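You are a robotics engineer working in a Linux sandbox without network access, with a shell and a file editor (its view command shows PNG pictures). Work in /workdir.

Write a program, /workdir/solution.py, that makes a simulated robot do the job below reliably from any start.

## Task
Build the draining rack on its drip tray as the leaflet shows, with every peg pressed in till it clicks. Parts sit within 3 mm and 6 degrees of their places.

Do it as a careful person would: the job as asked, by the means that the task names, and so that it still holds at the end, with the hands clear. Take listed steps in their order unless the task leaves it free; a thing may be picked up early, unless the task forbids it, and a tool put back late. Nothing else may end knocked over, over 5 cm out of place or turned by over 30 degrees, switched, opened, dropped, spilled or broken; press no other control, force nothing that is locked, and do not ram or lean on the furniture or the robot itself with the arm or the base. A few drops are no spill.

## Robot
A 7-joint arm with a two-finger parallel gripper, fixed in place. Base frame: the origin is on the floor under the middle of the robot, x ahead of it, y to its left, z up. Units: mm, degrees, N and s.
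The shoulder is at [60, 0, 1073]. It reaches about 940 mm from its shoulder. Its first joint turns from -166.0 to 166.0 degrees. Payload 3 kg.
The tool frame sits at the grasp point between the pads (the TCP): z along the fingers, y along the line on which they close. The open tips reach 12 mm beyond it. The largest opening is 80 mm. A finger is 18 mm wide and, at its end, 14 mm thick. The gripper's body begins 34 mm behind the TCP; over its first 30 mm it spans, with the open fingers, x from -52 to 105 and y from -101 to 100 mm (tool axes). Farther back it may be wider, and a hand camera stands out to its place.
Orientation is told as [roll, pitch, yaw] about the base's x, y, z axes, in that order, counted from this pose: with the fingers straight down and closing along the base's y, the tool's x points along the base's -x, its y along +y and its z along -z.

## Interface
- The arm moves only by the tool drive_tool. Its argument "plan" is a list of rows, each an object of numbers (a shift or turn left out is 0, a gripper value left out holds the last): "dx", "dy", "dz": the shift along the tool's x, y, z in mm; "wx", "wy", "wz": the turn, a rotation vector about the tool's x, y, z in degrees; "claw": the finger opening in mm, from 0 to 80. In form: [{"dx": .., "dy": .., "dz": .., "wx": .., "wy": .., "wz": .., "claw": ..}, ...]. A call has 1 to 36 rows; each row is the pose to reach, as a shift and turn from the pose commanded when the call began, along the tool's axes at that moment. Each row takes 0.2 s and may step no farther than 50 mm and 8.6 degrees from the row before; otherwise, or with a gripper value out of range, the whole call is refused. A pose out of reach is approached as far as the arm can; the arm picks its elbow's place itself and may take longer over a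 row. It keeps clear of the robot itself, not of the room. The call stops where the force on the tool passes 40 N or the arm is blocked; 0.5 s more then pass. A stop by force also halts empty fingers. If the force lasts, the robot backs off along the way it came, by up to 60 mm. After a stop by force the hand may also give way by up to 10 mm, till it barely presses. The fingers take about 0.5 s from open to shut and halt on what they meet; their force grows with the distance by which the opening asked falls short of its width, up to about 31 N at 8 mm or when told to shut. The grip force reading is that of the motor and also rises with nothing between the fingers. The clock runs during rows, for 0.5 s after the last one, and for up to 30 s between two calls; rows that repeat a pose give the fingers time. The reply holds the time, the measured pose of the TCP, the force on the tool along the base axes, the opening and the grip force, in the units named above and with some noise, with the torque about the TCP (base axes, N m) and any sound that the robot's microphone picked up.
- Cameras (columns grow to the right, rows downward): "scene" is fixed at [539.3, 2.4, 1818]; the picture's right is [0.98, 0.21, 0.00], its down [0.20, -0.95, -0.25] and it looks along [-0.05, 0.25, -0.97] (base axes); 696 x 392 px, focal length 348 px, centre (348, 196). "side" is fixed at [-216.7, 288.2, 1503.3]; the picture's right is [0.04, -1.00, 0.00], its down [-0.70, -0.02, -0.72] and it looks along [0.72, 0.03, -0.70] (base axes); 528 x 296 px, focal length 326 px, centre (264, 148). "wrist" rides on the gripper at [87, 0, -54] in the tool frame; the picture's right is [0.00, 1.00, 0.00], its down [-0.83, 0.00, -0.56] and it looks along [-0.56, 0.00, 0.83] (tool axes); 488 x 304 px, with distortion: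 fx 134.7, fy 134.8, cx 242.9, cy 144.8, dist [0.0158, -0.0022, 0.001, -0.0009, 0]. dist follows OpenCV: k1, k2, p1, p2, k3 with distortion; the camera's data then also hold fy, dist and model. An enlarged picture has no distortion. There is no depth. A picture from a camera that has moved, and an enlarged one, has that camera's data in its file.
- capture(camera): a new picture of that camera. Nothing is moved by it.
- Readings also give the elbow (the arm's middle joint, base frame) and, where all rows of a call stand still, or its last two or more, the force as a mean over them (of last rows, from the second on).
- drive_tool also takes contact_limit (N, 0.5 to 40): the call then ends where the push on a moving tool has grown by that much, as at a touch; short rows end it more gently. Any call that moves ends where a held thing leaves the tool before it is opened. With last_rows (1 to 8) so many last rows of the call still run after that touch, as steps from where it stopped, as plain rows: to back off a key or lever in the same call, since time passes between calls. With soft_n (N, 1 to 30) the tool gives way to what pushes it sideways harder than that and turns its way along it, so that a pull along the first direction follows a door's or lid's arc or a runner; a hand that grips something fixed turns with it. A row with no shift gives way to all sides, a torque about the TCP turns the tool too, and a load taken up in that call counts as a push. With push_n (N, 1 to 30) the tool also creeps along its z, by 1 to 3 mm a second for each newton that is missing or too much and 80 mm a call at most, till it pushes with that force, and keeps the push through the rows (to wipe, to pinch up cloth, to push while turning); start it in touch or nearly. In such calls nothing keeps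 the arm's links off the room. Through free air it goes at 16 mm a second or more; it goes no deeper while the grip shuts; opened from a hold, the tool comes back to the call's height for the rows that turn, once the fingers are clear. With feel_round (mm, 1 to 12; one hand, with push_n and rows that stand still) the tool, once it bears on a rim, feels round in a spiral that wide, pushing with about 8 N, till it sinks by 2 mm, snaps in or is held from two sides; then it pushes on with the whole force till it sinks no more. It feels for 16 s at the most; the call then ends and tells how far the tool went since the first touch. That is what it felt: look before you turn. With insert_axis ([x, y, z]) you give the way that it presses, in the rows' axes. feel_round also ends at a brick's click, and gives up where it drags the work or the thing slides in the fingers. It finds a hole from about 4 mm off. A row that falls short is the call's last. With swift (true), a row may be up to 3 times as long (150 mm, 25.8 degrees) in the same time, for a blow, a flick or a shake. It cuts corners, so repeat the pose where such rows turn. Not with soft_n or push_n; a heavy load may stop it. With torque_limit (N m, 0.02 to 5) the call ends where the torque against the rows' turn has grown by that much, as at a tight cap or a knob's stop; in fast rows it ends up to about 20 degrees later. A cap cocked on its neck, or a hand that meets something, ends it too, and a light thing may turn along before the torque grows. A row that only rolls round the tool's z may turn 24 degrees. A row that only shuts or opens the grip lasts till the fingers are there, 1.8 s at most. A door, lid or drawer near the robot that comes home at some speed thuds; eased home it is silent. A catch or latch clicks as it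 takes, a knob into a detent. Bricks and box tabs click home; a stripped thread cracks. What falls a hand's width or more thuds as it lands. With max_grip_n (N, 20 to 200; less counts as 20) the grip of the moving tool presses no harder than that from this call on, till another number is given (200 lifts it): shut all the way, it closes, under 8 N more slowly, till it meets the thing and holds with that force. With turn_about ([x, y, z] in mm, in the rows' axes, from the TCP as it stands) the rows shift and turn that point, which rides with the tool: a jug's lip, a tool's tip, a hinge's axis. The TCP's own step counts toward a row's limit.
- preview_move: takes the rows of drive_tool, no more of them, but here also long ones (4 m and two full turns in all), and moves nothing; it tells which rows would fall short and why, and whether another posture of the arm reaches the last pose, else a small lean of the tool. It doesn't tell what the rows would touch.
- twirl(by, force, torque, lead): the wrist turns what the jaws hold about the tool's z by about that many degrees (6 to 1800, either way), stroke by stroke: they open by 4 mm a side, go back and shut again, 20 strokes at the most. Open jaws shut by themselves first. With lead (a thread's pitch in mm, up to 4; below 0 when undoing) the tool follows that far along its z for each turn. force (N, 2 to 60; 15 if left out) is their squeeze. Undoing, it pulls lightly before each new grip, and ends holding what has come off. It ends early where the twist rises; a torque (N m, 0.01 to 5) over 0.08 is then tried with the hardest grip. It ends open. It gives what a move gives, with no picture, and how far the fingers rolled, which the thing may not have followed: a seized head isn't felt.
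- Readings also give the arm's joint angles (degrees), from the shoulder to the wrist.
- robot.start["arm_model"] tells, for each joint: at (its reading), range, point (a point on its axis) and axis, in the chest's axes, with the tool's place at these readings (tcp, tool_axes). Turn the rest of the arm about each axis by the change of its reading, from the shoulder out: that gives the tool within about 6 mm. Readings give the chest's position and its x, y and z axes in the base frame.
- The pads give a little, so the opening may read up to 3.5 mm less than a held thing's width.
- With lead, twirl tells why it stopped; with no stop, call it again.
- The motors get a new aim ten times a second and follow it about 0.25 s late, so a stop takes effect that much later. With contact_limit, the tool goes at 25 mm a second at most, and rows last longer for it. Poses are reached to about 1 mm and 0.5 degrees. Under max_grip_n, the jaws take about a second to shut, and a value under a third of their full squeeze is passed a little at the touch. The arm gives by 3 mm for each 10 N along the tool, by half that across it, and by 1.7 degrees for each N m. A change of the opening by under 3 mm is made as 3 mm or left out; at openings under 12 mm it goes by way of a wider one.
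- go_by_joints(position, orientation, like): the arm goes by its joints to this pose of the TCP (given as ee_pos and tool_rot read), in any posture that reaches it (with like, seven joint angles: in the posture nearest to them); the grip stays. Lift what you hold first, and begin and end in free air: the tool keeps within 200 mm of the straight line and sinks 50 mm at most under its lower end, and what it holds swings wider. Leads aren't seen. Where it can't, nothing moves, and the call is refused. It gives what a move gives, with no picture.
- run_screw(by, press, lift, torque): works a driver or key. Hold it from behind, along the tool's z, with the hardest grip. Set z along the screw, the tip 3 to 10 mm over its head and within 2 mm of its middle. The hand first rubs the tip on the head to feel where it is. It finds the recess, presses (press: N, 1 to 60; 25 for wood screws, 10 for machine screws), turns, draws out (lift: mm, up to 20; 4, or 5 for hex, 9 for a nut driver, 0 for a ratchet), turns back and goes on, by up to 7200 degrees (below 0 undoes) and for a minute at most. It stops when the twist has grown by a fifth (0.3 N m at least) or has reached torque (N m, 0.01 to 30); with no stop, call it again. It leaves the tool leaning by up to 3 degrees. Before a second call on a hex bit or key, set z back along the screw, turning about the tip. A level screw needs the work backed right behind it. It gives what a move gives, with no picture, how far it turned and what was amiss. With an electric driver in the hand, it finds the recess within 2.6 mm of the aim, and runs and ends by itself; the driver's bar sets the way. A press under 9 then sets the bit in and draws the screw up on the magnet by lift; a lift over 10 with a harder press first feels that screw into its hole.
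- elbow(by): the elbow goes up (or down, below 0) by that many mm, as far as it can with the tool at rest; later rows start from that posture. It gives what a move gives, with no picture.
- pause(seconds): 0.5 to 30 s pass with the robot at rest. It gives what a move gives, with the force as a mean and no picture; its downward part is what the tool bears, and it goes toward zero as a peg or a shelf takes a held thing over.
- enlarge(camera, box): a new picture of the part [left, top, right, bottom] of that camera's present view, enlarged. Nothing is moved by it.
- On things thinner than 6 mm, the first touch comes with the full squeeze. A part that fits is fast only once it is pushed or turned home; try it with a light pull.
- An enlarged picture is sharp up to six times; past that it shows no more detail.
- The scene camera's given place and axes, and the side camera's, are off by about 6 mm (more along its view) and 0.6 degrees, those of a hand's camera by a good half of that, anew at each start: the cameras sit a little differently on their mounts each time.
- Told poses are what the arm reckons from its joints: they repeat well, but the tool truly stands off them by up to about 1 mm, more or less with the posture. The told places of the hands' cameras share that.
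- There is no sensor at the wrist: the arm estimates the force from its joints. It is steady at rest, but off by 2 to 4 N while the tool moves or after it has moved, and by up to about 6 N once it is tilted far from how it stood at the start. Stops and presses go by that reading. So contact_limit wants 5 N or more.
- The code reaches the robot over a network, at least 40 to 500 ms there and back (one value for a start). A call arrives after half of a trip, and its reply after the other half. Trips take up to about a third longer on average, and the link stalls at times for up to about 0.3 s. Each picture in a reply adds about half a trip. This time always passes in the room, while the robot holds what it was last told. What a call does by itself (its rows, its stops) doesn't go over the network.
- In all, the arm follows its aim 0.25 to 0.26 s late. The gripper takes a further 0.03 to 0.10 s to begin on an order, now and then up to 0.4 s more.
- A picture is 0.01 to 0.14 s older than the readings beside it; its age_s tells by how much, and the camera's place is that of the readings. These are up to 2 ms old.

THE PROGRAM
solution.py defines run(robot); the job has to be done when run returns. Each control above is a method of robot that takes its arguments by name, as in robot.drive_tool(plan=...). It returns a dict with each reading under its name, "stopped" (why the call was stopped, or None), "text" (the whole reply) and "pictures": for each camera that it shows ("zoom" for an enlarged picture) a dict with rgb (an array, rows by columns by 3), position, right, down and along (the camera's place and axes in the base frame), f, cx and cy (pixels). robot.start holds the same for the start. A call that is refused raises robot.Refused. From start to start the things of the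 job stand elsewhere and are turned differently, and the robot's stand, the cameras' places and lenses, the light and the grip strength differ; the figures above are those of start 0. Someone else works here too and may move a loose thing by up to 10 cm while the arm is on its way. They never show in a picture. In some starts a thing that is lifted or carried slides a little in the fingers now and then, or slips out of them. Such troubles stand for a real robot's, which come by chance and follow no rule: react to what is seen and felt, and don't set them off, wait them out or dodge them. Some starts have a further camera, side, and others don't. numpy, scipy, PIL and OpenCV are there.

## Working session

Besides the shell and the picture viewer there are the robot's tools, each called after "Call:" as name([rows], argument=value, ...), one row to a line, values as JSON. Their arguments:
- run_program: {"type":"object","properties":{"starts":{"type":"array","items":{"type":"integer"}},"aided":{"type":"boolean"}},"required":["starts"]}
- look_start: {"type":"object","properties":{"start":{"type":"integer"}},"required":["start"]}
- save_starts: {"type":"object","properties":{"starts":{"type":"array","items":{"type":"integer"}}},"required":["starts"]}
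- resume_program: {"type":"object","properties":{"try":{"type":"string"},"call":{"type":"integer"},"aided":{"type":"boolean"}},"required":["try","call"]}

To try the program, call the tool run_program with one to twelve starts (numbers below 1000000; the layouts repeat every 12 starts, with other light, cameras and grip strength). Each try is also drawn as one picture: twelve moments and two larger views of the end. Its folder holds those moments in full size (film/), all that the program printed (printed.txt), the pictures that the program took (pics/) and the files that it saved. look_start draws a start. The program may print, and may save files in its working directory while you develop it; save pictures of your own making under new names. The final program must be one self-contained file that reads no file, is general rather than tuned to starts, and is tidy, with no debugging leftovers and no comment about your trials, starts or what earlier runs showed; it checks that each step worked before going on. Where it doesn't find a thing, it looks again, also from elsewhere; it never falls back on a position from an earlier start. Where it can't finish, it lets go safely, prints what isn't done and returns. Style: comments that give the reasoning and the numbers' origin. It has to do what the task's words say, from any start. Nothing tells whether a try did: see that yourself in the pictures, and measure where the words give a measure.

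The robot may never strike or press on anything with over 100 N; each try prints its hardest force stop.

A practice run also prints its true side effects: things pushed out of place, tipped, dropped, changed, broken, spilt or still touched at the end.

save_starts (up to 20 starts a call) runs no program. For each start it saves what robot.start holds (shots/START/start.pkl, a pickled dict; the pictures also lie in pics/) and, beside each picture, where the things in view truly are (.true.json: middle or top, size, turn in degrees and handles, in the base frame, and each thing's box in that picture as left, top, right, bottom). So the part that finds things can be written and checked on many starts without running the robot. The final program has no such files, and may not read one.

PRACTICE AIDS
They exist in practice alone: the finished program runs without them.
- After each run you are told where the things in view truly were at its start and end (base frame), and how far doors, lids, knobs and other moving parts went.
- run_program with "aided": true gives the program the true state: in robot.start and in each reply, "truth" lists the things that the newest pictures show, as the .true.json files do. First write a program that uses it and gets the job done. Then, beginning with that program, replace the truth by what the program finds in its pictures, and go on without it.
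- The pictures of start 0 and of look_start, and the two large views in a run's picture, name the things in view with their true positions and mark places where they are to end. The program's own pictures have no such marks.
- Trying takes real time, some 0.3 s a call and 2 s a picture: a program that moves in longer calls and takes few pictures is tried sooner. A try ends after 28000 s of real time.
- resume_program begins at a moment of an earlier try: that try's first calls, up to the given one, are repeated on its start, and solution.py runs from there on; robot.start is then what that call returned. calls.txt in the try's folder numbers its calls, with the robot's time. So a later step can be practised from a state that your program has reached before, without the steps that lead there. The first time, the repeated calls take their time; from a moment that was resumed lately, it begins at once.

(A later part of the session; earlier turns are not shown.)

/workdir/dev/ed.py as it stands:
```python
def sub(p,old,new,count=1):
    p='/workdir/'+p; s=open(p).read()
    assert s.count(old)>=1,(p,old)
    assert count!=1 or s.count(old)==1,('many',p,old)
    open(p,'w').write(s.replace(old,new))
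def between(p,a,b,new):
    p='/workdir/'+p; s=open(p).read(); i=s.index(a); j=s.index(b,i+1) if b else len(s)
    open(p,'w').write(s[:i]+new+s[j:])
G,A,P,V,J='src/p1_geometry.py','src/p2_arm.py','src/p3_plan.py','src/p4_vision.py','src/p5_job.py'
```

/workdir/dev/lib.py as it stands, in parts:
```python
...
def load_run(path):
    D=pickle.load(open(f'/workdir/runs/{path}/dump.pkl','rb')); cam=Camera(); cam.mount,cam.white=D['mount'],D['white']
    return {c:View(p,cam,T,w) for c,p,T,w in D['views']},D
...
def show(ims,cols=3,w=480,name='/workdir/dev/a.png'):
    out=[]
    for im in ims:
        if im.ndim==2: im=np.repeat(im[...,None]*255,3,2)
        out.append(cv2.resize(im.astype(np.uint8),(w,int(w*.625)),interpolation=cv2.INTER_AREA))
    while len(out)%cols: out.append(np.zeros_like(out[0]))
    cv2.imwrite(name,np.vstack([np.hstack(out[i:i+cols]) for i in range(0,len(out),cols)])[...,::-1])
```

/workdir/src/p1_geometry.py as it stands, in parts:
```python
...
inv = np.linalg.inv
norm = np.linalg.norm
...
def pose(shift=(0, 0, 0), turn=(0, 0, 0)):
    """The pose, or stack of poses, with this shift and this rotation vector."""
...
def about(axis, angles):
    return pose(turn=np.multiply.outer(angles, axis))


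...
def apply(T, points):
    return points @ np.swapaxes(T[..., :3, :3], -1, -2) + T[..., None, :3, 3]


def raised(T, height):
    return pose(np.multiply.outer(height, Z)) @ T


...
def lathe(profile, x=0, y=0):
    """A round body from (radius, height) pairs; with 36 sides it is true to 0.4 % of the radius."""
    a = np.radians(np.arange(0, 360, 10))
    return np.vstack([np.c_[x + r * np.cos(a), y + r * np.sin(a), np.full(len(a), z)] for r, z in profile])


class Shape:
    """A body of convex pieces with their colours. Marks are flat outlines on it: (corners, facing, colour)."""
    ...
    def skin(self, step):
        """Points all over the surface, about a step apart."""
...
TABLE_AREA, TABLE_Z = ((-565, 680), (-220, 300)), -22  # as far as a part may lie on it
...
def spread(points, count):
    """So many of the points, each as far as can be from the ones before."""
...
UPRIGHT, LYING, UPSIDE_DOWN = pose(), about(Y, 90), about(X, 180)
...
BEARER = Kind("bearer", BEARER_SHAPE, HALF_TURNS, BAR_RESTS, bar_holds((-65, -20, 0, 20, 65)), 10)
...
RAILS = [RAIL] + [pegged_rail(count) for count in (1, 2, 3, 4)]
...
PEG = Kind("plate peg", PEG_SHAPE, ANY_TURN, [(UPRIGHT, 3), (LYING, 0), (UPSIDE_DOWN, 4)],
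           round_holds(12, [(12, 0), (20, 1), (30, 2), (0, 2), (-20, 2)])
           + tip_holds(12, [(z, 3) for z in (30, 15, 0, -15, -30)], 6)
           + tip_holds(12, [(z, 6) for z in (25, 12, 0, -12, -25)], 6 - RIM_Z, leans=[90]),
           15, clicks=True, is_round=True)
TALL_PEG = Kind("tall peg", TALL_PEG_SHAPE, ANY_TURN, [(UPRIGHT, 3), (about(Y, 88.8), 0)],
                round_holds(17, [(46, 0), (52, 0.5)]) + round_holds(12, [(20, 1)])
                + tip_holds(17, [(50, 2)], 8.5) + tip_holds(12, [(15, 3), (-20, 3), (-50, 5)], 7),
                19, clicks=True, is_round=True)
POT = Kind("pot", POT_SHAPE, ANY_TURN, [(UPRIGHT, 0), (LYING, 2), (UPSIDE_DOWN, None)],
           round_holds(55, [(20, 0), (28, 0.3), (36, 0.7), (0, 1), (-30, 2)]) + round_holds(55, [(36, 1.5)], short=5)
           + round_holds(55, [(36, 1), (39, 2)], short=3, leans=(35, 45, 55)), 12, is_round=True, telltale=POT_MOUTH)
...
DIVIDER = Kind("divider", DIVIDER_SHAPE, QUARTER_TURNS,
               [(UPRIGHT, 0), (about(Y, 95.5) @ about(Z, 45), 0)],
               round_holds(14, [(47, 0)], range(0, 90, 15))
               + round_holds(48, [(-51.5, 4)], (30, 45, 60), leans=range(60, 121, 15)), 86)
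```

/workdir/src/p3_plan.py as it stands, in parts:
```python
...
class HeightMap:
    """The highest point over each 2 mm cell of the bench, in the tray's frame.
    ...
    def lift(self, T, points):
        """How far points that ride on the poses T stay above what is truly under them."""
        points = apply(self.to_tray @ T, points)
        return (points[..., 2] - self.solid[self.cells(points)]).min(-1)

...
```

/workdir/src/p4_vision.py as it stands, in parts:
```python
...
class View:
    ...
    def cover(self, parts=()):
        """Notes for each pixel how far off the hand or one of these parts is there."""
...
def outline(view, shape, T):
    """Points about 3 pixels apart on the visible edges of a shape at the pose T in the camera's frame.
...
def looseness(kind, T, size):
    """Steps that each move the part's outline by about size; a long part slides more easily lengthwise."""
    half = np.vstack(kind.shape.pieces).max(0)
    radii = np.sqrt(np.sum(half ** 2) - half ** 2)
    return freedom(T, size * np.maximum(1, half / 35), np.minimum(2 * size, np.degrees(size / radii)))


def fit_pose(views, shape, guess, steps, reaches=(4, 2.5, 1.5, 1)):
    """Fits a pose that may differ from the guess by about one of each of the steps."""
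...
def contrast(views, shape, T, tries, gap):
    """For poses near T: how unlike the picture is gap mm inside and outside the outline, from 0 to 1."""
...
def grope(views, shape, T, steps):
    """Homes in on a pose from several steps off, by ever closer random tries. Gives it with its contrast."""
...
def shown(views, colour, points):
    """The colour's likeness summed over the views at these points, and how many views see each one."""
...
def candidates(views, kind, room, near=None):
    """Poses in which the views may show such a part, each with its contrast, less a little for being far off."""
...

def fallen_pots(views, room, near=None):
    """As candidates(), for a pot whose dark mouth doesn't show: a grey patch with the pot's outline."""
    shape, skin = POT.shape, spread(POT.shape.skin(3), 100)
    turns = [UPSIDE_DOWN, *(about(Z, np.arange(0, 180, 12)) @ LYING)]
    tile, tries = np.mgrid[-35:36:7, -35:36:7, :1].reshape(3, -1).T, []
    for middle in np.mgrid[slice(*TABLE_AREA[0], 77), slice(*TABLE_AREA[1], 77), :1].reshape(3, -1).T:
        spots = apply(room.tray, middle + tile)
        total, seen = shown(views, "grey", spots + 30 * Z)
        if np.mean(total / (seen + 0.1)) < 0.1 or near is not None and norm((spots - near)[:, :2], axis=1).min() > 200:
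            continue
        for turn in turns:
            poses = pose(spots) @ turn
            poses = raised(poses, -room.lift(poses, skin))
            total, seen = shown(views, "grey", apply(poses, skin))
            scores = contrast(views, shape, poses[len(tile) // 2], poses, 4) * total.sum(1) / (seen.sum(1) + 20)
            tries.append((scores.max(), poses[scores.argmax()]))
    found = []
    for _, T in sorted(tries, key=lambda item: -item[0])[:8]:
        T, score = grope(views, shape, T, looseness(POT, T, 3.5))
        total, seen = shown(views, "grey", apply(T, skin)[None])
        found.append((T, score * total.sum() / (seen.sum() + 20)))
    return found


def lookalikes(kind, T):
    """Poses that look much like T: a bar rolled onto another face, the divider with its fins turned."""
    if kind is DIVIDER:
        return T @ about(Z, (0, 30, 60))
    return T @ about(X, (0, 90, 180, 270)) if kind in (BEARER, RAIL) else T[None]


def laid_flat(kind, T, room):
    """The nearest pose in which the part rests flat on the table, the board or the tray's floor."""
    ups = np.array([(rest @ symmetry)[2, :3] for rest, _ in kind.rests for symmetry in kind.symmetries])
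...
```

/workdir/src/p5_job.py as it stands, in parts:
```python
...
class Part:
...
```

```bash
cd /workdir; grep -E "BRING|DROP|TROUBLE|END|see pot|PLAN|cands" runs/035_start7203/log.txt | cut -c1-190 | head -24; ls runs/035_start7203/film | tail -4; sed -n 1,200p src/p1_geometry.py
```

```text
  0   635 BRING pot seat 12
  6   644   see pot True [ 211.8 -162.2   38. ] up[0.0, -0.0, 1.0] s0.83 d0.84 n985 c0.75 ERR[-0.5  0.1  0.1] tilt 0/0 v001_pot
  7   644 PLAN pot lean 0>0 grip [ 0.  0. 20.] open 79 FINAL [173.  45.  45.] up[0.0, 0.0, 1.0]
 19   659 DROP pot 0.0
 19   666 TROUBLE ('it slipped out of the fingers',) [173.4  45.8 103.8] up[0.0, -0.0, -1.0] [31.7, 48.3, -0.1, 77.7, 0.0, 54.1, 17.0] ['0.82']
 28   676   see pot False [175.3  45.6  58.9] up[0.03, -0.08, 1.0] s0.47 d0.52 n977 c0.40 ERR[-32.6 -63.6  28. ] tilt 5/106 v003_pot
 32   681 cands pot [('0.36', [150, -76, 42]), ('0.26', [82, -43, 75])]
 40   693   see pot False [164.2 -78.5  20.4] up[-0.97, 0.26, 0.0] s0.52 d0.51 n845 c0.54 ERR[-128.6 -143.1  -10.5] tilt 90/106 v004_pot
 44   699   see pot False [141.5 -59.   42.1] up[-0.98, 0.21, -0.08] s0.47 d0.48 n408 c0.45 ERR[-130.7 -113.3   11.3] tilt 95/106 v005_pot
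 48   704   see pot False [ 45.5 -36.5 122.5] up[-0.92, 0.38, 0.12] s0.54 d0.51 n517 c0.41 ERR[-182.4  -29.3   91.7] tilt 83/106 v006_pot
 52   709 cands pot []
 56   716   see pot False [174.9 -17.3   5.5] up[-1.0, -0.0, -0.0] s0.48 d0.50 n477 c0.43 ERR[ -77.6 -107.6  -25.3] tilt 90/106 v007_pot
 60   721   see pot False [196.9 -13.5  58.8] up[-1.0, -0.0, -0.08] s0.53 d0.52 n443 c0.42 ERR[ -59.4 -120.5   27.9] tilt 95/106 v008_pot
 64   725   see pot False [196.3 -26.3  60. ] up[-1.0, 0.05, 0.01] s0.53 d0.52 n435 c0.49 ERR[ -68.9 -129.1   29.1] tilt 90/106 v009_pot
 76   742 cands pot []
 80   755   see pot False [-38.  -55.5  27.5] up[-1.0, 0.0, 0.0] s0.43 d0.43 n237 c0.40 ERR[-254.6   16.7   -3.4] tilt 90/106 v010_pot
 88   766   see pot False [-26.6 -75.4  20.3] up[-1.0, 0.0, 0.0] s0.58 d0.57 n715 c0.52 ERR[-260.7   -5.4  -10.6] tilt 90/106 v011_pot
 92   773   see pot False [167.7 -61.4  52.9] up[-0.95, 0.33, 0.02] s0.53 d0.57 n414 c0.43 ERR[-114.  -133.6   22. ] tilt 89/106 v012_pot
104   790 cands pot [('0.42', [74, -5, 57]), ('0.42', [162, -23, 30]), ('0.27', [46, -205, 38]), ('0.25', [47, -260, 8])]
108   803   see pot False [56.6 -6.9 27.5] up[-1.0, -0.0, -0.0] s0.51 d0.52 n270 c0.39 ERR[-153.5  -16.3   -3.4] tilt 90/106 v013_pot
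112   807   see pot False [168.  -23.5  27.4] up[-0.97, 0.26, 0.0] s0.48 d0.49 n475 c0.44 ERR[ -86.8 -107.1   -3.4] tilt 90/106 v014_pot
120   818   see pot False [34.1  3.4  5.5] up[-0.97, 0.26, -0.0] s0.56 d0.55 n593 c0.47 ERR[-162.     6.9  -25.3] tilt 90/106 v015_pot
120   818 TROUBLE ('it was not found',) [ 43.4 -66.8 176.2] up[-0.0, -0.0, -1.0] [30.8, 20.2, 10.9, 114.1, -5.2, 46.1, -59.3] ['0.55']
128   828   see pot False [175.5  46.2  58.9] up[0.03, -0.08, 1.0] s0.48 d0.53 n974 c0.40 ERR[-32.1 -63.3  28. ] tilt 5/106 v017_pot
08_1018s.png
09_1073s.png
10_1129s.png
11_1145s.png
"""Builds the draining rack on its drip tray, in the order of the leaflet.

The tray is found in the scene camera; everything else is measured with the wrist camera, by fitting
the outlines of models to enlarged pictures. Each part is looked at afresh before it is taken, and again
in the fingers before it goes in. A peg is in when it is heard to click, any other part when it is seen
in its place. A part that can't be taken in a way that also seats it (it lies on its side, or is far
off) is first put down in a better pose; what keeps the hand from a part is put aside, and back later.

Units are mm, degrees and N. Poses are 4 x 4 matrices in the base frame unless said otherwise.
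"""
import itertools
from collections import Counter
from contextlib import suppress
from dataclasses import dataclass
from functools import cached_property

import cv2
import numpy as np
from scipy.linalg import block_diag
from scipy.ndimage import gaussian_filter1d
from scipy.spatial import ConvexHull
from scipy.spatial.transform import Rotation

inv = np.linalg.inv
norm = np.linalg.norm
X, Y, Z = np.eye(3)


class Trouble(Exception):
    """A step went wrong, but may be tried again."""

    gravity = 1  # how many of a part's ten tries it uses up


class Lost(Trouble):
    """A search all over the bench was in vain."""

    gravity = 3


# ---------------------------------------------------------------------------------------------- poses

def pose(shift=(0, 0, 0), turn=(0, 0, 0)):
    """The pose, or stack of poses, with this shift and this rotation vector."""
    shift, turn = np.broadcast_arrays(np.asarray(shift, float), np.asarray(turn, float))
    T = np.zeros(shift.shape[:-1] + (4, 4))
    rotation = Rotation.from_rotvec(np.radians(turn).reshape(-1, 3)).as_matrix()
    T[..., :3, :3] = rotation.reshape(shift.shape[:-1] + (3, 3))
    T[..., :3, 3] = shift
    T[..., 3, 3] = 1
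    return T


def frame(axes, origin):
    """The pose with these x, y and z axes."""
    T = pose(origin)
    T[:3, :3] = np.transpose(axes)
    return T


def about(axis, angles):
    return pose(turn=np.multiply.outer(angles, axis))


def turn_of(T):
    return Rotation.from_matrix(T[..., :3, :3]).as_rotvec(degrees=True)


def apply(T, points):
    return points @ np.swapaxes(T[..., :3, :3], -1, -2) + T[..., None, :3, 3]


def raised(T, height):
    return pose(np.multiply.outer(height, Z)) @ T


def nudged(T, step):
    """T shifted by step[:3] and turned about its own origin by step[3:], both in the outer axes."""
    moved = pose(turn=step[..., 3:]) @ T
    moved[..., :3, 3] = T[..., :3, 3] + step[..., :3]
    return moved


def angle(a, b):
    """The angle between unit vectors."""
    return np.degrees(np.arccos(np.clip(np.sum(a * b, -1), -1, 1)))


def swing(a, b):
    """The smallest rotation vector that takes the unit vector a to b."""
    axis = np.cross(a, b)
    return axis / (norm(axis, axis=-1, keepdims=True) + 1e-12) * angle(a, b)[..., None]


DOWN = about(Y, 180)  # the tool at roll, pitch and yaw 0


# --------------------------------------------------------------------------------------------- shapes

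def prism(profile, half_width):
    return np.array([(x, y, z) for x, z in profile for y in (-half_width, half_width)], float)


def block(xs, ys, zs):
    return np.array(list(itertools.product(xs, ys, zs)), float)


def lathe(profile, x=0, y=0):
    """A round body from (radius, height) pairs; with 36 sides it is true to 0.4 % of the radius."""
    a = np.radians(np.arange(0, 360, 10))
    return np.vstack([np.c_[x + r * np.cos(a), y + r * np.sin(a), np.full(len(a), z)] for r, z in profile])


class Shape:
    """A body of convex pieces with their colours. Marks are flat outlines on it: (corners, facing, colour)."""

    def __init__(self, pieces, colours=None, marks=()):
        self.pieces, self.marks = pieces, marks
        self.colours = colours if isinstance(colours, list) else [colours] * len(pieces)
        self.planes = [np.unique(ConvexHull(p).equations.round(6), axis=0) for p in pieces]
        self.skins = {}

    def lowest(self, T):
        return apply(T, np.vstack(self.pieces))[..., 2].min(-1)

    def distance(self, points):
        """About how far the points are outside the body (inside: below 0)."""
        return np.min([(points @ p[:, :3].T + p[:, 3]).max(-1) for p in self.planes], axis=0)

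    def skin(self, step):
        """Points all over the surface, about a step apart."""
        if step not in self.skins:
            points = []
            for piece, planes in zip(self.pieces, self.planes):
                ticks = [np.linspace(a, b, int(np.ceil((b - a) / step)) + 1)
                         for a, b in zip(piece.min(0), piece.max(0))]
                grid = np.stack(np.meshgrid(*ticks), -1).reshape(-1, 3)
                gaps = grid @ planes[:, :3].T + planes[:, 3]
                gap, normal = gaps.max(1), planes[gaps.argmax(1), :3]
                points.append((grid - gap[:, None] * normal)[abs(gap) < 0.6 * step])
            points = np.vstack(points)
            self.skins[step] = points[abs(self.distance(points)) < 0.3]
        return self.skins[step]


# All sizes below were measured by fitting these models to close pictures from many sides.

def notched_bar(half_length, notch, side):
    """The pieces of a 20 x 26 bar with two notches, 21.4 wide and 7 deep, above (side 1) or below."""
    a, b, end = notch - 10.7, notch + 10.7, half_length
    outer = [(b, 6), (b, 11), (b + 2, 13), (end, 13), (end, 6)]
    middle = [(-a, 6), (-a, 11), (2 - a, 13), (a - 2, 13), (a, 11), (a, 6)]
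    pieces = [block((-end, end), (-10, 10), (-13, 6)), prism(middle, 10),
              prism(outer, 10), prism(outer, 10) * (-1, 1, 1)]
    return [piece * (1, 1, side) for piece in pieces]


def bar_creases(half_length, notch, side):
    """The outlines of such a bar's flat face and of the three lands opposite, and its long side edges."""
    lands = [(-half_length, -notch - 12.7), (12.7 - notch, notch - 12.7), (notch + 12.7, half_length)]
    faces = [(xs, side) for xs in lands] + [((-half_length, half_length), -side)]
    return ([(block(xs, (-10, 10), (13 * up,)), up * Z, None) for xs, up in faces]
            + [(block(xs, (10 * y,), (13 * up,)), y * Y, None) for xs, up in faces for y in (-1, 1)])


SEAT_U, NOTCH_V, HOLES, PEG_IN_RAIL = 92, 42.5, (-63, -21, 21, 63), 38
RING, SOCKETS, DIVIDER_IN_POT = (173, 45), ((150, -55), (198, -55)), pose(13 * Z)

# Parts have their origin in their middle and z up as they stand in the rack.
BEARER_SHAPE = Shape(notched_bar(80, NOTCH_V, 1), "red wood", bar_creases(80, NOTCH_V, 1))
RAIL_SHAPE = Shape(notched_bar(112, SEAT_U, -1), "pale wood",
                   bar_creases(112, SEAT_U, -1) + [(lathe([(6.3, 13)], x), Z, None) for x in HOLES])
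# A peg only clicks with its foot down. The foot has a sharp chamfer; a plate peg's top is rounded.
FOOT = [(4.3, -40), (6, -37.7)]
PEG_SHAPE = Shape([lathe(FOOT + [(6, 37.6), (5.5, 39.1), (4, 40)])], "pale wood",
                  [(lathe([(4.5, 40 * end)]), end * Z, None) for end in (1, -1)])
TALL_PEG_SHAPE = Shape([lathe([(r, z - 25) for r, z in FOOT] + [(6, 40)]),
                        lathe([(6, 40), (8.5, 44), (8.5, 58), (5.8, 65)])],
                       ["pale wood", "green"], [(lathe([(5.8, 65)]), Z, None)])
# The pot's wall mirrors what is round it; only its mouth has a colour of its own.
POT_SHAPE = Shape([lathe([(27.5, -45), (27.5, 45)])], None,
                  [(lathe([(25, 45)]), Z, "dark"), (lathe([(27.5, 45)]), Z, None)])
POT_MOUTH = Shape([lathe([(23, 43), (23, 45)])], "dark")
DIVIDER_SHAPE = Shape([lathe([(24, -54), (24, -49)]),
                       block((-22, 22), (-1.5, 1.5), (-49, 30)), block((-1.5, 1.5), (-22, 22), (-49, 30)),
                       lathe([(7, 30), (7, 51.6), (4.6, 54)])], "green")
# In the pot all mirrors green, so there only its knob and the tops of its fins are looked for, by brightness.
DIVIDER_TOP = Shape(DIVIDER_SHAPE.pieces[-1:], None,
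                    [(apply(about(Z, yaw), block((9, 22), (-1.5, 1.5), (30,))), Z, None) for yaw in range(0, 360, 90)])


def tray_fittings():
    """The green brackets, ring and sockets on the tray."""
    def stop(gap, u, v, yaw):
        profile = [(gap, 0), (gap + 5, 0), (gap + 5, 10), (gap + 2, 10), (gap, 7)]
        return apply(pose((u, v, 0), yaw * Z), prism(profile, 7))

    pieces = [lathe([(32, 0), (32, 11.7)], *RING)]
    pieces += [lathe([(11, 0), (11, 18), (10, 19)], *socket) for socket in SOCKETS]
    for u, side in itertools.product((-SEAT_U, SEAT_U), (-1, 1)):
```

```bash
cd /workdir; cat dev/t_pot.py; cat dev/lib.py; sed -n 200,354p src/p1_geometry.py
```

```text
from lib import *
KN={k.name:k for k in KIND.values()}
KINDS=[BEARER,*RAILS,PEG,TALL_PEG,POT,DIVIDER]
items=[]
for run in sys.argv[1:]:
    V,D=load_run(run); done=set()
    for r in D['rec']:
        if r['what']=='candidates' and r['kind']=='pot' and r['calls'][0]>60 and r['calls'][0] not in done:
            done.add(r['calls'][0]); st=D['states'][max(k for k in D['states'] if k<r['calls'][0])]
            parts=[Part(KINDS[k],np.array(T)) for k,T,*_ in st['parts'] if KINDS[k] is not POT]
            vs=[V[c] for c in r['calls']]
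            for v in vs: v.cover(parts)
            c=np.array(r['truth'][0]['centre']) if r['truth'] else np.zeros(3); t0=time.time()
            f=sorted(fallen_pots(vs,HeightMap(D['tray'],parts),c if len(vs)==2 else None),key=lambda x:-x[1])
            print(run,r['calls'][0],len(vs),'tilt',r['truth'] and r['truth'][0]['tilt'],['%.2f/%.0f'%(s,norm(T[:3,3]-c)) for T,s in f],'%.0fs'%(time.time()-t0))
            if len(vs)==2 and f: items+=[(v,[(POT.shape,f[0][0])],r['calls'][0]) for v in vs]
if items: draw(items[:12],cols=4,w=400)
# loads the sections as one module for offline tests
import types,glob,sys,pickle,json,time
import numpy as np
S=types.ModuleType('sol'); sys.modules['sol']=S
exec(compile(''.join(open(f).read() for f in sorted(glob.glob('/workdir/src/p[0-9]_*.py'))),'sol','exec'),S.__dict__)
globals().update({k:v for k,v in S.__dict__.items() if not k.startswith('__')})
np.set_printoptions(precision=2,suppress=True,linewidth=170)
ORG={0:(534.7,336.1),1:(463.7,477.1),2:(534.7,477.1),3:(534.7,477.1),4:(569.7,371.1),9:(569.7,371.1),5:(428.7,371.1),6:(534.7,407.1),7:(463.7,407.1),8:(569.7,442.1),10:(499.7,301.1),11:(499.7,301.1)}
def true_tray(n): return pose((*ORG[n%12],752),-45*Z)
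KIND={'short bearer':BEARER,'peg rail':RAIL,'plate peg':PEG,'tall glass peg':TALL_PEG,'cutlery pot':POT,'cutlery divider':DIVIDER}
def true_pose(t):
    T=pose(t['centre'],t['yaw']*Z); n=t['name']
    if t['tilt']==90: T=T@about(X,-90)
    elif t['tilt']==95: T=pose(t['centre'],-10*Z)@about(Y,95.5)@about(Z,45)
    elif t['tilt']==18: T=T@about(X,18)
    elif t['tilt']==11: T=T@about(Y,11)
    return T
def truths(n):
    th={}
    for f in glob.glob(f'/workdir/shots/{n%12}/pics/*.true.json'):
        for t in json.load(open(f))['things']: th[(t['name'],tuple(t['centre']))]=t
    return [t for t in th.values() if t['name'] in KIND]
class FakeRobot:
    def __init__(s,n): s.start=pickle.load(open(f'/workdir/shots/{n}/start.pkl','rb'))
def load8(n):
    sh=pickle.load(open(f'/workdir/runs/008_start{n}/shots.pkl','rb'))[0]; cam=Camera(); V={}
    for s in sh:
        V.setdefault(s['tag'],[]).append(View(s,cam if s['cam']=='wrist' else Camera(),frame(s['ee'][1].T,s['ee'][0]),s['width']))
    return V,cam
def draw(items,name='/workdir/dev/a.png',cols=3,w=480):
    ims=[]
    for view,things,*txt in items:
        k=w/view.size[0]; im=cv2.resize(view.rgb.astype(np.uint8),(w,int(w*.625)),interpolation=cv2.INTER_CUBIC); ky=int(w*.625)/view.size[1]
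        for shape,T in things:
            Tc=inv(view.pose)@T; p,_,_=outline(view,shape,Tc)
            for q in view.project(apply(Tc,p)): cv2.circle(im,(int((q[0]+.5)*k),int((q[1]+.5)*ky)),0,(255,0,255),1)
        if txt: cv2.putText(im,str(txt[0]),(4,14),0,.45,(255,0,0),1)
        ims.append(im)
    while len(ims)%cols: ims.append(np.zeros_like(ims[0]))
    cv2.imwrite(name,np.vstack([np.hstack(ims[i:i+cols]) for i in range(0,len(ims),cols)])[...,::-1])
def xyzr(T): return np.r_[T[:3,3],turn_of(T)]
def load_run(path):
    D=pickle.load(open(f'/workdir/runs/{path}/dump.pkl','rb')); cam=Camera(); cam.mount,cam.white=D['mount'],D['white']
    return {c:View(p,cam,T,w) for c,p,T,w in D['views']},D
def pegs(tray): return [Part(PEG,tray@pose((u,v,33))) for v in HOLDER_PLATE_V for u in HOLDER_U]+[Part(TALL_PEG,tray@pose((u,95,58))) for u in HOLDER_U]
def show(ims,cols=3,w=480,name='/workdir/dev/a.png'):
    out=[]
    for im in ims:
        if im.ndim==2: im=np.repeat(im[...,None]*255,3,2)
        out.append(cv2.resize(im.astype(np.uint8),(w,int(w*.625)),interpolation=cv2.INTER_AREA))
    while len(out)%cols: out.append(np.zeros_like(out[0]))
    cv2.imwrite(name,np.vstack([np.hstack(out[i:i+cols]) for i in range(0,len(out),cols)])[...,::-1])
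    for u, side in itertools.product((-SEAT_U, SEAT_U), (-1, 1)):
        pieces += [stop(10.65, u, 68 * side, 0), stop(10.65, u, 68 * side, 180), stop(80.7, u, 0, 90 * side)]
    return Shape(pieces, "green")


# The tray's frame: the origin on its floor under the rack's middle, u (x) toward the ring's end and
# v (y) toward the ring's side. The tray stands loose on the board that bears the peg holder, on a table.
# Areas are (u range, v range).
FITTINGS = tray_fittings()
TRAY_AREA, RIM_Z = ((-115, 225), (-100, 100)), 7.5
BOARD_AREA, BOARD_Z = ((-375, 485), (-185, 149)), -7
TABLE_AREA, TABLE_Z = ((-565, 680), (-220, 300)), -22  # as far as a part may lie on it
ELBOW_ROOM = 690  # along u, either way: to the wall at one end, and the crockery on the next table at the other
HOLDER_U, HOLDER_PLATE_V, HOLDER_TALL_V = (280, 330), (-125, -70, -15, 40), 95
HOLDER = Shape([block((u - 14, u + 14), (-146, 116), (BOARD_Z, BOARD_Z + 16)) for u in HOLDER_U])

# The gripper in the tool frame: body, box on its back, camera, camera stalk and flange.
HAND = Shape([block((-22, 22), (-101, 101), (-100, -34)), block((-52, -20), (-20, 20), (-90, -35)),
              block((68, 108), (-18, 18), (-80, -35)),
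              prism([(68, -60), (100, -80), (48, -150), (20, -130)], 12), lathe([(48, -160), (48, -100)])])
FINGER = Shape([block((-9, 9), (0, 14), (-8, 12)),
                np.vstack([block((-9, 9), (0, 14), (-8,)), block((-10, 10), (0, 26), (-20, -36))])])
FINGER_TIP = block((-9, 0, 9), range(0, 15, 2), (12,))


def both_fingers(points, opening):
    """Points of one finger, given from its pad's face, on both fingers at this opening (or openings)."""
    one = points + np.multiply.outer(opening, Y / 2)[..., None, :]
    return np.concatenate([one, one * (1, -1, 1)], -2)


# ---------------------------------------------------------------------------------------- kinds of parts

def spread(points, count):
    """So many of the points, each as far as can be from the ones before."""
    chosen, gaps = [], norm(points - points.mean(0), axis=1)
    for _ in range(count):
        chosen.append(points[gaps.argmax()])
        gaps = np.minimum(gaps, norm(points - chosen[-1], axis=1))
    return np.array(chosen)


@dataclass(eq=False)
class Kind:
    name: str
    shape: Shape
    symmetries: np.ndarray  # turns that leave the part the same
    rests: list             # (turn from upright, cost of putting it down so or None) for each way it can lie
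    holds: list             # (tool in the part's frame, width between the pads, cost)
    entry: float            # how far below the mouth of its seat it ends
    clicks: bool = False
    is_round: bool = False
    telltale: Shape = None  # what to search for by colour, if not the whole shape

    def on_rim(self, tools):
        """Which of these holds keep the finger tips short of a round part's axis."""
        return self.is_round & (norm(tools[..., :2, 3], axis=-1) > 12)

    def is_at(self, T, target):
        """Whether a part at T is within the task's 3 mm and 6 degrees of the target, with a degree to spare."""
        turns = norm(turn_of(inv(target) @ T @ self.symmetries), axis=1)
        turn = angle(T[:3, 2], target[:3, 2]) if self.is_round else turns.min()
        return norm((T - target)[:3, 3]) < 3 and turn < 5

    def foot(self, T):
        """The middle of the lower end, with the part at T."""
        return T[:3, 3] + T[:3, 2] * self.shape.lowest(UPRIGHT)

    @cached_property
    def probes(self):
        """For each colour: points where the part shows it, and points 8 mm off the part, where it doesn't."""
        shape, rng, probes = self.telltale or self.shape, np.random.default_rng(0), []
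        for colour in dict.fromkeys(shape.colours):
            on = Shape([p for p, c in zip(shape.pieces, shape.colours) if c == colour]).skin(2)
            off = on + rng.normal(0, 7, on.shape)
            off = off[abs(shape.distance(off) - 8) < 2]
            probes.append((colour, spread(on, 40), spread(off, 40)))
        return probes

    @cached_property
    def grips(self):
        """Holds that keep the part off the hand: poses (hold, symmetry, 4, 4), widths and costs."""
        tools, widths, costs = (np.array(column) for column in zip(*self.holds))
        skin = self.shape.skin(4)
        skin = skin[::max(1, len(skin) // 600)]
        fits = np.array([HAND.distance(apply(inv(tool), skin)).min() > 3 for tool in tools])
        return self.symmetries @ tools[fits, None], widths[fits], costs[fits]


MOST_SLIDE = 27  # a part that slides any farther in the fingers is out of them


def bar_holds(along):
    """Across either pair of faces, from any side, at several places, leans and depths."""
    holds = []
    for roll, x, sink, lean, flip in itertools.product(
            (0, 90, 180), along, (10, 5, 0, -3, -8), (-60, -45, -30, -15, 0, 15, 30, 45, 60), (0, 180)):
        height, width = (20, 26) if roll == 90 else (26, 20)
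        if sink < 0 and (lean or abs(x) > 20):
            continue  # the very tips of the pads hold a bar only near its middle
        tool = about(X, roll) @ pose((x, 0, height / 2 - sink), lean * Y) @ about(Z, flip) @ DOWN
        holds.append((tool, width, abs(x) / 40 + {10: 0, 5: 0.4, 0: 0.9, -3: 1.4, -8: 6}[sink]))
    return holds


def round_holds(width, heights, spins=(0,), short=0, leans=(*range(0, 60, 10), *range(60, 181, 15))):
    """Across a round part, at (height, cost) pairs along it, at leans from its axis, so far short of that axis."""
    return [(about(Z, spin) @ pose((side * short, 0, z), side * lean * Y) @ DOWN, width, cost)
            for (z, cost), spin, lean, side in itertools.product(heights, spins, leans, (1, -1))
            if side == 1 or lean % 180]


def tip_holds(width, heights, axis_height, leans=(60, 75, 90, 105, 120)):
    """For a thin part that lies on the bench: the finger tips, 18 wide and 12 long, stay 0.7 above that."""
    return [hold for lean in leans for hold in round_holds(
        width, heights, leans=[lean], short=np.dot((9, 12), abs(about(Z, lean)[:2, 0])) + 0.7 - axis_height)]


def pegged_rail(count):
    """A rail with its first pegs in. They keep the hand off its middle, but then one of them is a handle."""
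    pegs = [pose((x, 0, PEG_IN_RAIL)) for x in HOLES[:count]]
    shape = Shape(RAIL_SHAPE.pieces + [apply(T, PEG_SHAPE.pieces[0].clip((-6, -6, -25), None)) for T in pegs],
                  "pale wood", RAIL_SHAPE.marks[:len(RAIL_SHAPE.marks) - len(HOLES)])
    handles = round_holds(12, [(16, 0.5)], spins=(0, 180), leans=(0, 15, 30, 45))
    return Kind("rail", shape, pose()[None], [(UPRIGHT, 0), (about(X, 90), 3), (about(X, -90), 3)],
                RAIL.holds + [(T @ tool, width, cost) for T in pegs[1:3] for tool, width, cost in handles], RAIL.entry)


ANY_TURN, QUARTER_TURNS, HALF_TURNS = (about(Z, np.arange(0, 360, step)) for step in (15, 90, 180))
UPRIGHT, LYING, UPSIDE_DOWN = pose(), about(Y, 90), about(X, 180)
BAR_RESTS = [(UPRIGHT, 0), (about(X, 90), 0), (UPSIDE_DOWN, 1), (about(Y, 90), 1)]

BEARER = Kind("bearer", BEARER_SHAPE, HALF_TURNS, BAR_RESTS, bar_holds((-65, -20, 0, 20, 65)), 10)
RAIL = Kind("rail", RAIL_SHAPE, HALF_TURNS, BAR_RESTS, bar_holds((-72, -42, -20, 0, 20, 42, 72)), 14)
RAILS = [RAIL] + [pegged_rail(count) for count in (1, 2, 3, 4)]
# Deep holds cost least: they keep a part that slides a little. A peg that lies along the tray's low rim
# can just be pinched with one finger resting on that rim.
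PEG = Kind("plate peg", PEG_SHAPE, ANY_TURN, [(UPRIGHT, 3), (LYING, 0), (UPSIDE_DOWN, 4)],
           round_holds(12, [(12, 0), (20, 1), (30, 2), (0, 2), (-20, 2)])
           + tip_holds(12, [(z, 3) for z in (30, 15, 0, -15, -30)], 6)
           + tip_holds(12, [(z, 6) for z in (25, 12, 0, -12, -25)], 6 - RIM_Z, leans=[90]),
           15, clicks=True, is_round=True)
TALL_PEG = Kind("tall peg", TALL_PEG_SHAPE, ANY_TURN, [(UPRIGHT, 3), (about(Y, 88.8), 0)],
                round_holds(17, [(46, 0), (52, 0.5)]) + round_holds(12, [(20, 1)])
                + tip_holds(17, [(50, 2)], 8.5) + tip_holds(12, [(15, 3), (-20, 3), (-50, 5)], 7),
                19, clicks=True, is_round=True)
POT = Kind("pot", POT_SHAPE, ANY_TURN, [(UPRIGHT, 0), (LYING, 2), (UPSIDE_DOWN, None)],
           round_holds(55, [(20, 0), (28, 0.3), (36, 0.7), (0, 1), (-30, 2)]) + round_holds(55, [(36, 1.5)], short=5)
           + round_holds(55, [(36, 1), (39, 2)], short=3, leans=(35, 45, 55)), 12, is_round=True, telltale=POT_MOUTH)
# A lying divider rests on its disc and on two fins, with the knob 5.5 degrees down. It is taken by its knob,
# or by its disc where the knob is hemmed in.
DIVIDER = Kind("divider", DIVIDER_SHAPE, QUARTER_TURNS,
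               [(UPRIGHT, 0), (about(Y, 95.5) @ about(Z, 45), 0)],
               round_holds(14, [(47, 0)], range(0, 90, 15))
               + round_holds(48, [(-51.5, 4)], (30, 45, 60), leans=range(60, 121, 15)), 86)
```

```bash
cd /workdir/dev; cat > t_pot2.py <<'E'
from lib import *
V,D=load_run(sys.argv[1])
calls=[r['calls'] for r in D['rec'] if r['what']=='candidates'][:2]
show([V[c].rgb for cs in calls for c in cs],cols=2,w=520)
E
python3 t_pot2.py 035_start7203
```

```text
(no output)
```

View /workdir/dev/a.png

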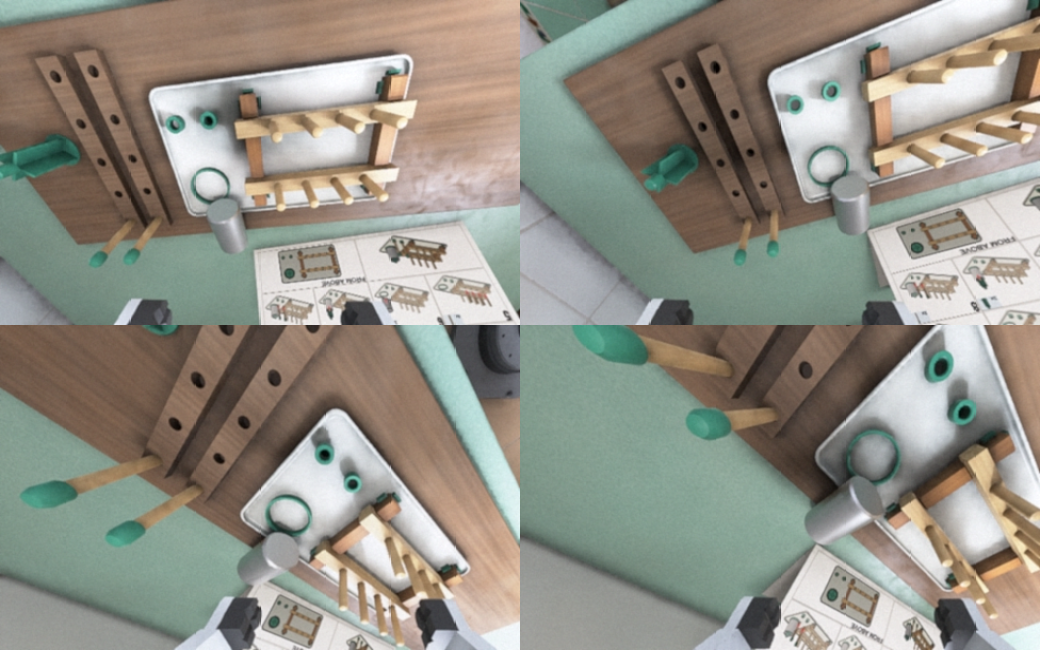

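```bash
cd /workdir/dev; cat > t_pot3.py <<'E'
from lib import *
KINDS=[BEARER,*RAILS,PEG,TALL_PEG,POT,DIVIDER]
run=sys.argv[1]; V,D=load_run(run); items=[]
st=D['states'][0]; parts=[Part(KINDS[k],np.array(T)) for k,T,*_ in st['parts'] if KINDS[k] is not POT]
room=HeightMap(D['tray'],parts); skin=spread(POT.shape.skin(3),100)
for r in [r for r in D['rec'] if r['what']=='candidates'][:3]:
    vs=[V[c] for c in r['calls']]
    for v in vs: v.cover(parts)
    c=np.array(r['truth'][0]['centre'])
    T0=pose(c,(45)*Z)@about(Y,106)
    T,s=max((grope(vs,POT.shape,pose(c,y*Z)@about(Y,106),looseness(POT,T0,3.5)) for y in (15,30,45,60,75)),key=lambda x:x[1])
    def rep(T):
        total,seen=shown(vs,'grey',apply(T,skin)[None]); T2,m=fit_pose(vs,POT.shape,T,looseness(POT,T,2))
        return (inv(D['tray'])@T)[:3,3],'c %.2f grey %.2f'%(contrast(vs,POT.shape,T,T[None],1.5)[0],total.sum()/(seen.sum()+20)),'fit s%.2f d%.2f n%d'%(m.support,m.detail,m.length),'lift %.0f'%room.lift(T,skin)
    print('TRUE',*rep(T))
    f=sorted(fallen_pots(vs,room,c if len(vs)==2 else None),key=lambda x:-x[1])
    for T1,s in f[:8]: print('   %.2f'%s,*rep(T1))
E
python3 t_pot3.py 035_start7203; sed -n 1,75p ../src/p3_plan.py
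```

```text
TRUE [152.3  116.33  28.84] c 0.49 grey 0.48 fit s0.89 d0.89 n101 lift -2
   0.31 [145.9  -52.04  49.61] c 0.42 grey 0.73 fit s0.47 d0.51 n172 lift 4
   0.31 [147.71 -52.37  55.85] c 0.43 grey 0.71 fit s0.51 d0.54 n176 lift 10
   0.30 [ 46.73 -38.47 121.86] c 0.50 grey 0.60 fit s0.49 d0.52 n199 lift -8
   0.30 [ 46.34 -39.21 123.61] c 0.49 grey 0.60 fit s0.48 d0.50 n199 lift -6
   0.29 [ 33.84 -15.47  56.25] c 0.44 grey 0.65 fit s0.66 d0.62 n134 lift -61
   0.27 [ 51.06 -38.86 123.82] c 0.47 grey 0.57 fit s0.44 d0.44 n202 lift -7
   0.24 [ 79.41 -31.63 135.  ] c 0.38 grey 0.63 fit s0.41 d0.44 n242 lift 10
   0.22 [ 91.84 -45.12  71.19] c 0.35 grey 0.63 fit s0.40 d0.39 n174 lift -52
TRUE [152.58 115.    30.19] c 0.55 grey 0.51 fit s0.88 d0.89 n125 lift -1
   0.34 [180.41 -16.29   9.72] c 0.49 grey 0.70 fit s0.46 d0.48 n171 lift -19
   0.34 [180.61 -16.57   9.2 ] c 0.49 grey 0.70 fit s0.42 d0.45 n171 lift -19
   0.33 [197.82  -1.05  48.86] c 0.52 grey 0.64 fit s0.57 d0.57 n206 lift 5
   0.33 [180.79 -16.31  12.06] c 0.48 grey 0.68 fit s0.49 d0.50 n173 lift -16
   0.32 [196.96 -24.92  44.01] c 0.50 grey 0.64 fit s0.53 d0.55 n194 lift -3
   0.28 [198.44 -13.23  54.62] c 0.45 grey 0.63 fit s0.44 d0.45 n173 lift 4
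   0.26 [ 78.77 -11.88  77.77] c 0.41 grey 0.63 fit s0.58 d0.60 n134 lift -4
   0.23 [ 74.31 -13.97  52.66] c 0.37 grey 0.60 fit s0.42 d0.42 n133 lift -54
TRUE [153.03 115.27  30.38] c 0.55 grey 0.53 fit s0.81 d0.78 n159 lift -0
   0.35 [159.44 -60.13  47.13] c 0.49 grey 0.71 fit s0.48 d0.52 n227 lift 5
   0.34 [-14.43 -67.16  79.09] c 0.48 grey 0.71 fit s0.50 d0.52 n253 lift 4
   0.33 [ -4.2  -67.38  78.81] c 0.48 grey 0.68 fit s0.51 d0.51 n252 lift -37
   0.31 [-22.62 -87.11  34.4 ] c 0.53 grey 0.58 fit s0.50 d0.45 n262 lift 1
   0.29 [-13.44 -86.74  33.67] c 0.49 grey 0.59 fit s0.41 d0.40 n339 lift -1
   0.27 [-26.34 -88.99  57.02] c 0.49 grey 0.54 fit s0.51 d0.49 n218 lift -1
   0.26 [ 64.08 -85.21  39.89] c 0.45 grey 0.59 fit s0.33 d0.34 n435 lift -16
   0.26 [  4.68 -70.66 103.27] c 0.40 grey 0.65 fit s0.36 d0.36 n256 lift 39


# ---------------------------------------------------------------------------------------------- room

class HeightMap:
    """The highest point over each 2 mm cell of the bench, in the tray's frame.

    What is clear of this map at some pose is clear straight above it too, so the hand always comes
    from above and leaves upward.
    """

    CELL, ORIGIN, SIZE = 2, np.array([-900, -500]), (950, 550)

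    def __init__(self, tray, parts):
        self.tray, self.to_tray = tray, inv(tray)
        ticks = [o + self.CELL * np.arange(n) for o, n in zip(self.ORIGIN, self.SIZE)]
        u, v = np.meshgrid(*ticks, indexing="ij")
        heights = np.full(self.SIZE, TABLE_Z, np.float32)
        heights[self.within(u, v, BOARD_AREA)] = BOARD_Z
        heights[self.within(u, v, TRAY_AREA)] = RIM_Z
        heights[self.within(u, v, TRAY_AREA, -4)] = 0
        things = [(FITTINGS, tray), (HOLDER, tray)] + [(part.kind.shape, part.pose) for part in parts]
        for shape, T in things:
            points = apply(self.to_tray @ T, shape.skin(1.5))
            np.maximum.at(heights, self.cells(points), points[:, 2])
        self.solid = heights
        # The leaflet leans back by about 50 degrees, somewhere behind the tray: a ramp keeps the hand off.
        ramp = np.minimum(TABLE_Z + (v - 160) * np.tan(np.radians(55)), 330)
        behind = self.within(u, v, ((-450, 260), (160, 600)))
        self.maps = {0: np.where(behind, np.maximum(heights, ramp), heights).astype(np.float32)}

    @staticmethod
    def within(u, v, area, margin=0):
        (u0, u1), (v0, v1) = area
        return (u >= u0 - margin) & (u <= u1 + margin) & (v >= v0 - margin) & (v <= v1 + margin)

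    def cells(self, points):
        return tuple(np.clip((points[..., k] - self.ORIGIN[k]) / self.CELL + 0.5, 0, self.SIZE[k] - 1).astype(int)
                     for k in (0, 1))

    def top(self, points, margin):
        """The greatest height within margin of points in the tray's frame (margin below 0: the least)."""
        if margin not in self.maps:
            size = 2 * (abs(margin) // self.CELL) + 1
            disc = cv2.getStructuringElement(cv2.MORPH_ELLIPSE, (size, size))
            self.maps[margin] = (cv2.dilate if margin > 0 else cv2.erode)(self.maps[0], disc)
        return self.maps[margin][self.cells(points)]

    def lift(self, T, points):
        """How far points that ride on the poses T stay above what is truly under them."""
        points = apply(self.to_tray @ T, points)
        return (points[..., 2] - self.solid[self.cells(points)]).min(-1)

    def clearance(self, T, points, margin):
        """How far points that ride on the poses T stay above whatever lies within margin of them."""
        points = apply((self.to_tray @ T).astype(np.float32), points.astype(np.float32))
        return (points[..., 2] - self.top(points, margin)).min(-1)


# ------------------------------------------------------------------------------------------ planning

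@dataclass
class Plan:
    pick: np.ndarray     # the tool where it takes the part
    opening: float       # of the fingers on their way down
    width: float         # of the part between them
    in_hand: np.ndarray  # the part in the tool's frame
    target: np.ndarray   # where the part goes
    final: bool          # whether that is its seat


class Planner:
    """Chooses how to hold a part, and where to put it down in between if no one hold does the job.

    Costs are rough grades: 0 is ideal, and putting a part down once more costs REGRIP.
```

```bash
cd /workdir/dev; grep -l "DROP pot" ../runs/*/log.txt; grep -c "cands pot" $(grep -l "DROP pot" ../runs/*/log.txt); python3 - <<'E'
from ed import *
between(V,'def fallen_pots(','def lookalikes(','''def fallen_pots(views, room, near=None):
    """As candidates(), for a pot whose dark mouth doesn't show: a greyish patch with the pot's outline.

    The tray is grey too, and has many edges, so the best try of each tile of the bench is fitted and judged.
    """
    shape, skin = POT_BODY, spread(POT_BODY.skin(3), 100)
    turns = [UPRIGHT, *(about(Z, np.arange(0, 180, 15)) @ LYING), *(about(Z, np.arange(0, 360, 15)) @ about(Y, 105))]
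    tile, tries = np.mgrid[-21:22:7, -21:22:7, :1].reshape(3, -1).T, []

    def greyness(poses):
        total, seen = shown(views, "grey", apply(poses, skin))
        return np.minimum(1, 2.5 * total.sum(1) / (seen.sum(1) + 20))  # the rest mirrors what is round it

    for middle in np.mgrid[slice(*TABLE_AREA[0], 49), slice(*TABLE_AREA[1], 49), :1].reshape(3, -1).T:
        spots = apply(room.tray, middle + tile)
        if greyness(pose(spots + 20 * Z)).max() < 0.5 or near is not None and norm((spots - near)[:, :2], axis=1).min() > 200:
            continue
        best = []
        for turn in turns:
            poses = pose(spots) @ turn
            poses = raised(poses, -room.lift(poses, skin))
            scores = contrast(views, shape, poses[len(tile) // 2], poses, 3) * greyness(poses)
            best.append((scores.max(), poses[scores.argmax()]))
        tries += sorted(best, key=lambda item: -item[0])[:2]
    found = []
    for _, T in sorted(tries, key=lambda item: -item[0])[:80]:
        T, match = fit_pose(views, shape, T, looseness(POT, T, 3), (6, 4, 2.5, 1.5))
        if match.length > 60 and -8 < room.lift(T, skin) < 8:
            found.append((T, (match.quality - 0.3) * greyness(T[None])[0]))
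    return found


''')
sub(G,'''POT_SHAPE = Shape([lathe([(27.5, -45), (27.5, 45)])], None,
                  [(lathe([(25, 45)]), Z, "dark"), (lathe([(27.5, 45)]), Z, None)])
''','''POT_BODY = Shape([lathe([(27.5, -45), (27.5, 45)])], None,
                 [(lathe([(27.5, 45 * end)]), end * Z, None) for end in (1, -1)])
POT_SHAPE = Shape(POT_BODY.pieces, None, POT_BODY.marks + [(lathe([(25, 45)]), Z, "dark")])
''')
E
sed -i 's/r\[.calls.\]\[0\]>60/r["calls"][0]>25/; s/for T,s in f\]/for T,s in f[:6]]/' t_pot.py; time python3 t_pot.py 035_start7203
```

```text
../runs/023_start3607/log.txt
../runs/023_start3609/log.txt
../runs/024_start3611/log.txt
../runs/024_start4801/log.txt
../runs/033_start7203/log.txt
../runs/034_start7203/log.txt
../runs/035_start7203/log.txt
../runs/023_start3607/log.txt:1
../runs/023_start3609/log.txt:3
../runs/024_start3611/log.txt:2
../runs/024_start4801/log.txt:2
../runs/033_start7203/log.txt:8
../runs/034_start7203/log.txt:20
../runs/035_start7203/log.txt:12
035_start7203 30 2 tilt 106 ['0.51/2', '0.33/149', '0.27/198', '0.25/156', '0.24/150', '0.24/148'] 3s
035_start7203 50 2 tilt 106 ['0.43/3', '0.30/143', '0.30/197', '0.29/178', '0.25/119', '0.24/169'] 4s
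035_start7203 66 6 tilt 106 ['0.47/3', '0.27/241', '0.27/8', '0.26/409', '0.25/398', '0.24/413'] 20s
035_start7203 94 6 tilt 106 ['0.46/3', '0.29/410', '0.28/407', '0.28/312', '0.25/199', '0.23/349'] 17s
035_start7203 130 2 tilt 106 ['0.54/2', '0.28/238', '0.26/198', '0.25/174', '0.25/150', '0.25/160'] 3s
035_start7203 154 2 tilt 106 ['0.59/2', '0.32/143', '0.32/225', '0.31/145', '0.28/197', '0.27/178'] 4s
035_start7203 170 6 tilt 106 ['0.50/3', '0.29/8', '0.28/239', '0.26/409', '0.26/413', '0.25/272'] 20s
035_start7203 199 6 tilt 106 ['0.45/3', '0.29/311', '0.26/407', '0.24/394', '0.23/75', '0.23/271'] 19s
035_start7203 237 2 tilt 106 ['0.50/2', '0.28/198', '0.27/239', '0.24/147', '0.23/156', '0.23/144'] 3s
035_start7203 253 2 tilt 106 ['0.55/3', '0.32/178', '0.31/143', '0.29/225', '0.28/197', '0.28/9'] 4s
035_start7203 273 6 tilt 106 ['0.45/3', '0.27/8', '0.26/412', '0.26/265', '0.25/398', '0.24/239'] 20s
035_start7203 301 6 tilt 106 ['0.48/3', '0.33/408', '0.26/411', '0.25/76', '0.24/311', '0.22/271'] 19s
real	2m18.245s
user	2m19.749s
sys	0m0.364s
```

```bash
cd /workdir/dev; grep -h "cands pot" ../runs/031*/log.txt ../runs/029*/log.txt | cut -c1-120; sed -i "s/max(k for k in D\['states'\] if k<r\['calls'\]\[0\])/max([k for k in D['states'] if k<r['calls'][0]] or [min(D['states'])])/" t_pot.py; timeout 550 python3 t_pot.py 023_start3609 024_start3611 024_start4801 033_start7203 2>&1 | cut -c1-150
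```

```text
 32    48 cands pot [('0.71', [235, -179, 37]), ('0.56', [235, -178, 35]), ('0.34', [266, -163, 86]), ('0.34', [245, -14
 30    35 cands pot [('0.67', [449, 133, 34]), ('0.44', [450, 150, 19]), ('0.30', [428, 166, 25]), ('0.22', [504, 232, 2
 28    45 cands pot [('0.65', [209, -163, 38]), ('0.57', [205, -163, 34]), ('0.55', [209, -171, 37]), ('0.37', [237, -16
461   725 cands pot [('0.42', [148, -70, 52]), ('0.39', [151, -70, 44])]
473   742 cands pot [('0.40', [112, -46, 83])]
489   766 cands pot [('0.59', [158, 18, 38])]
 32    48 cands pot [('0.68', [481, 83, 35]), ('0.35', [-36, -222, 24]), ('0.31', [474, 153, 15])]
 31    36 cands pot [('0.67', [476, 72, 35]), ('0.40', [479, 79, 24]), ('0.27', [469, 137, 23])]
 33    40 cands pot [('0.66', [399, 4, 36]), ('0.61', [394, 0, 37]), ('0.61', [390, 0, 39]), ('0.20', [498, 58, 32])]
 32    49 cands pot [('0.68', [482, 85, 36]), ('0.65', [478, 80, 38]), ('0.29', [-36, -217, 29]), ('0.25', [490, 155, 22
 31    35 cands pot [('0.68', [480, -28, 33]), ('0.38', [-192, -259, 4]), ('0.33', [-194, -216, 22]), ('0.27', [-68, -15
 30    37 cands pot [('0.66', [461, 112, 35]), ('0.65', [461, 113, 34]), ('0.37', [463, 133, 14])]
 32    40 cands pot [('0.65', [463, 52, 34]), ('0.31', [488, 87, 21]), ('0.24', [505, 126, 9])]
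023_start3609 489 2 tilt 90 ['0.53/2', '0.19/24', '0.16/128', '0.13/36', '0.12/214', '0.12/73'] 2s
023_start3609 493 6 tilt 90 ['0.57/2', '0.29/921', '0.25/917', '0.25/660', '0.23/884', '0.23/927'] 19s
024_start3611 533 2 tilt 90 ['0.54/2', '0.36/6', '0.28/5', '0.27/29', '0.26/209', '0.26/29'] 3s
024_start4801 832 2 tilt 0 ['0.19/6', '0.18/61', '0.18/22', '0.17/62', '0.14/74', '0.13/71'] 1s
033_start7203 30 2 tilt 0 ['0.63/2', '0.28/187', '0.20/149', '0.20/42', '0.19/107', '0.18/197'] 2s
033_start7203 191 2 tilt 89 ['0.37/249', '0.32/54', '0.30/226', '0.28/174', '0.28/102', '0.26/35'] 4s
033_start7203 199 2 tilt 89 ['0.64/1', '0.35/5', '0.28/14', '0.26/158', '0.24/223', '0.22/15'] 4s
033_start7203 215 6 tilt 89 ['0.31/298', '0.26/290', '0.26/43', '0.25/283', '0.25/291', '0.25/253'] 19s
033_start7203 240 6 tilt 89 ['0.59/2', '0.29/74', '0.27/290', '0.27/233', '0.27/10', '0.25/324'] 16s
033_start7203 273 2 tilt 89 ['0.35/53', '0.35/249', '0.33/220', '0.28/174', '0.27/250', '0.27/151'] 3s
033_start7203 294 2 tilt 89 ['0.63/1', '0.26/14', '0.24/223', '0.23/197', '0.21/114', '0.21/15'] 3s
033_start7203 298 6 tilt 89 ['0.30/298', '0.29/293', '0.28/291', '0.28/290', '0.23/243', '0.23/252'] 17s
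```

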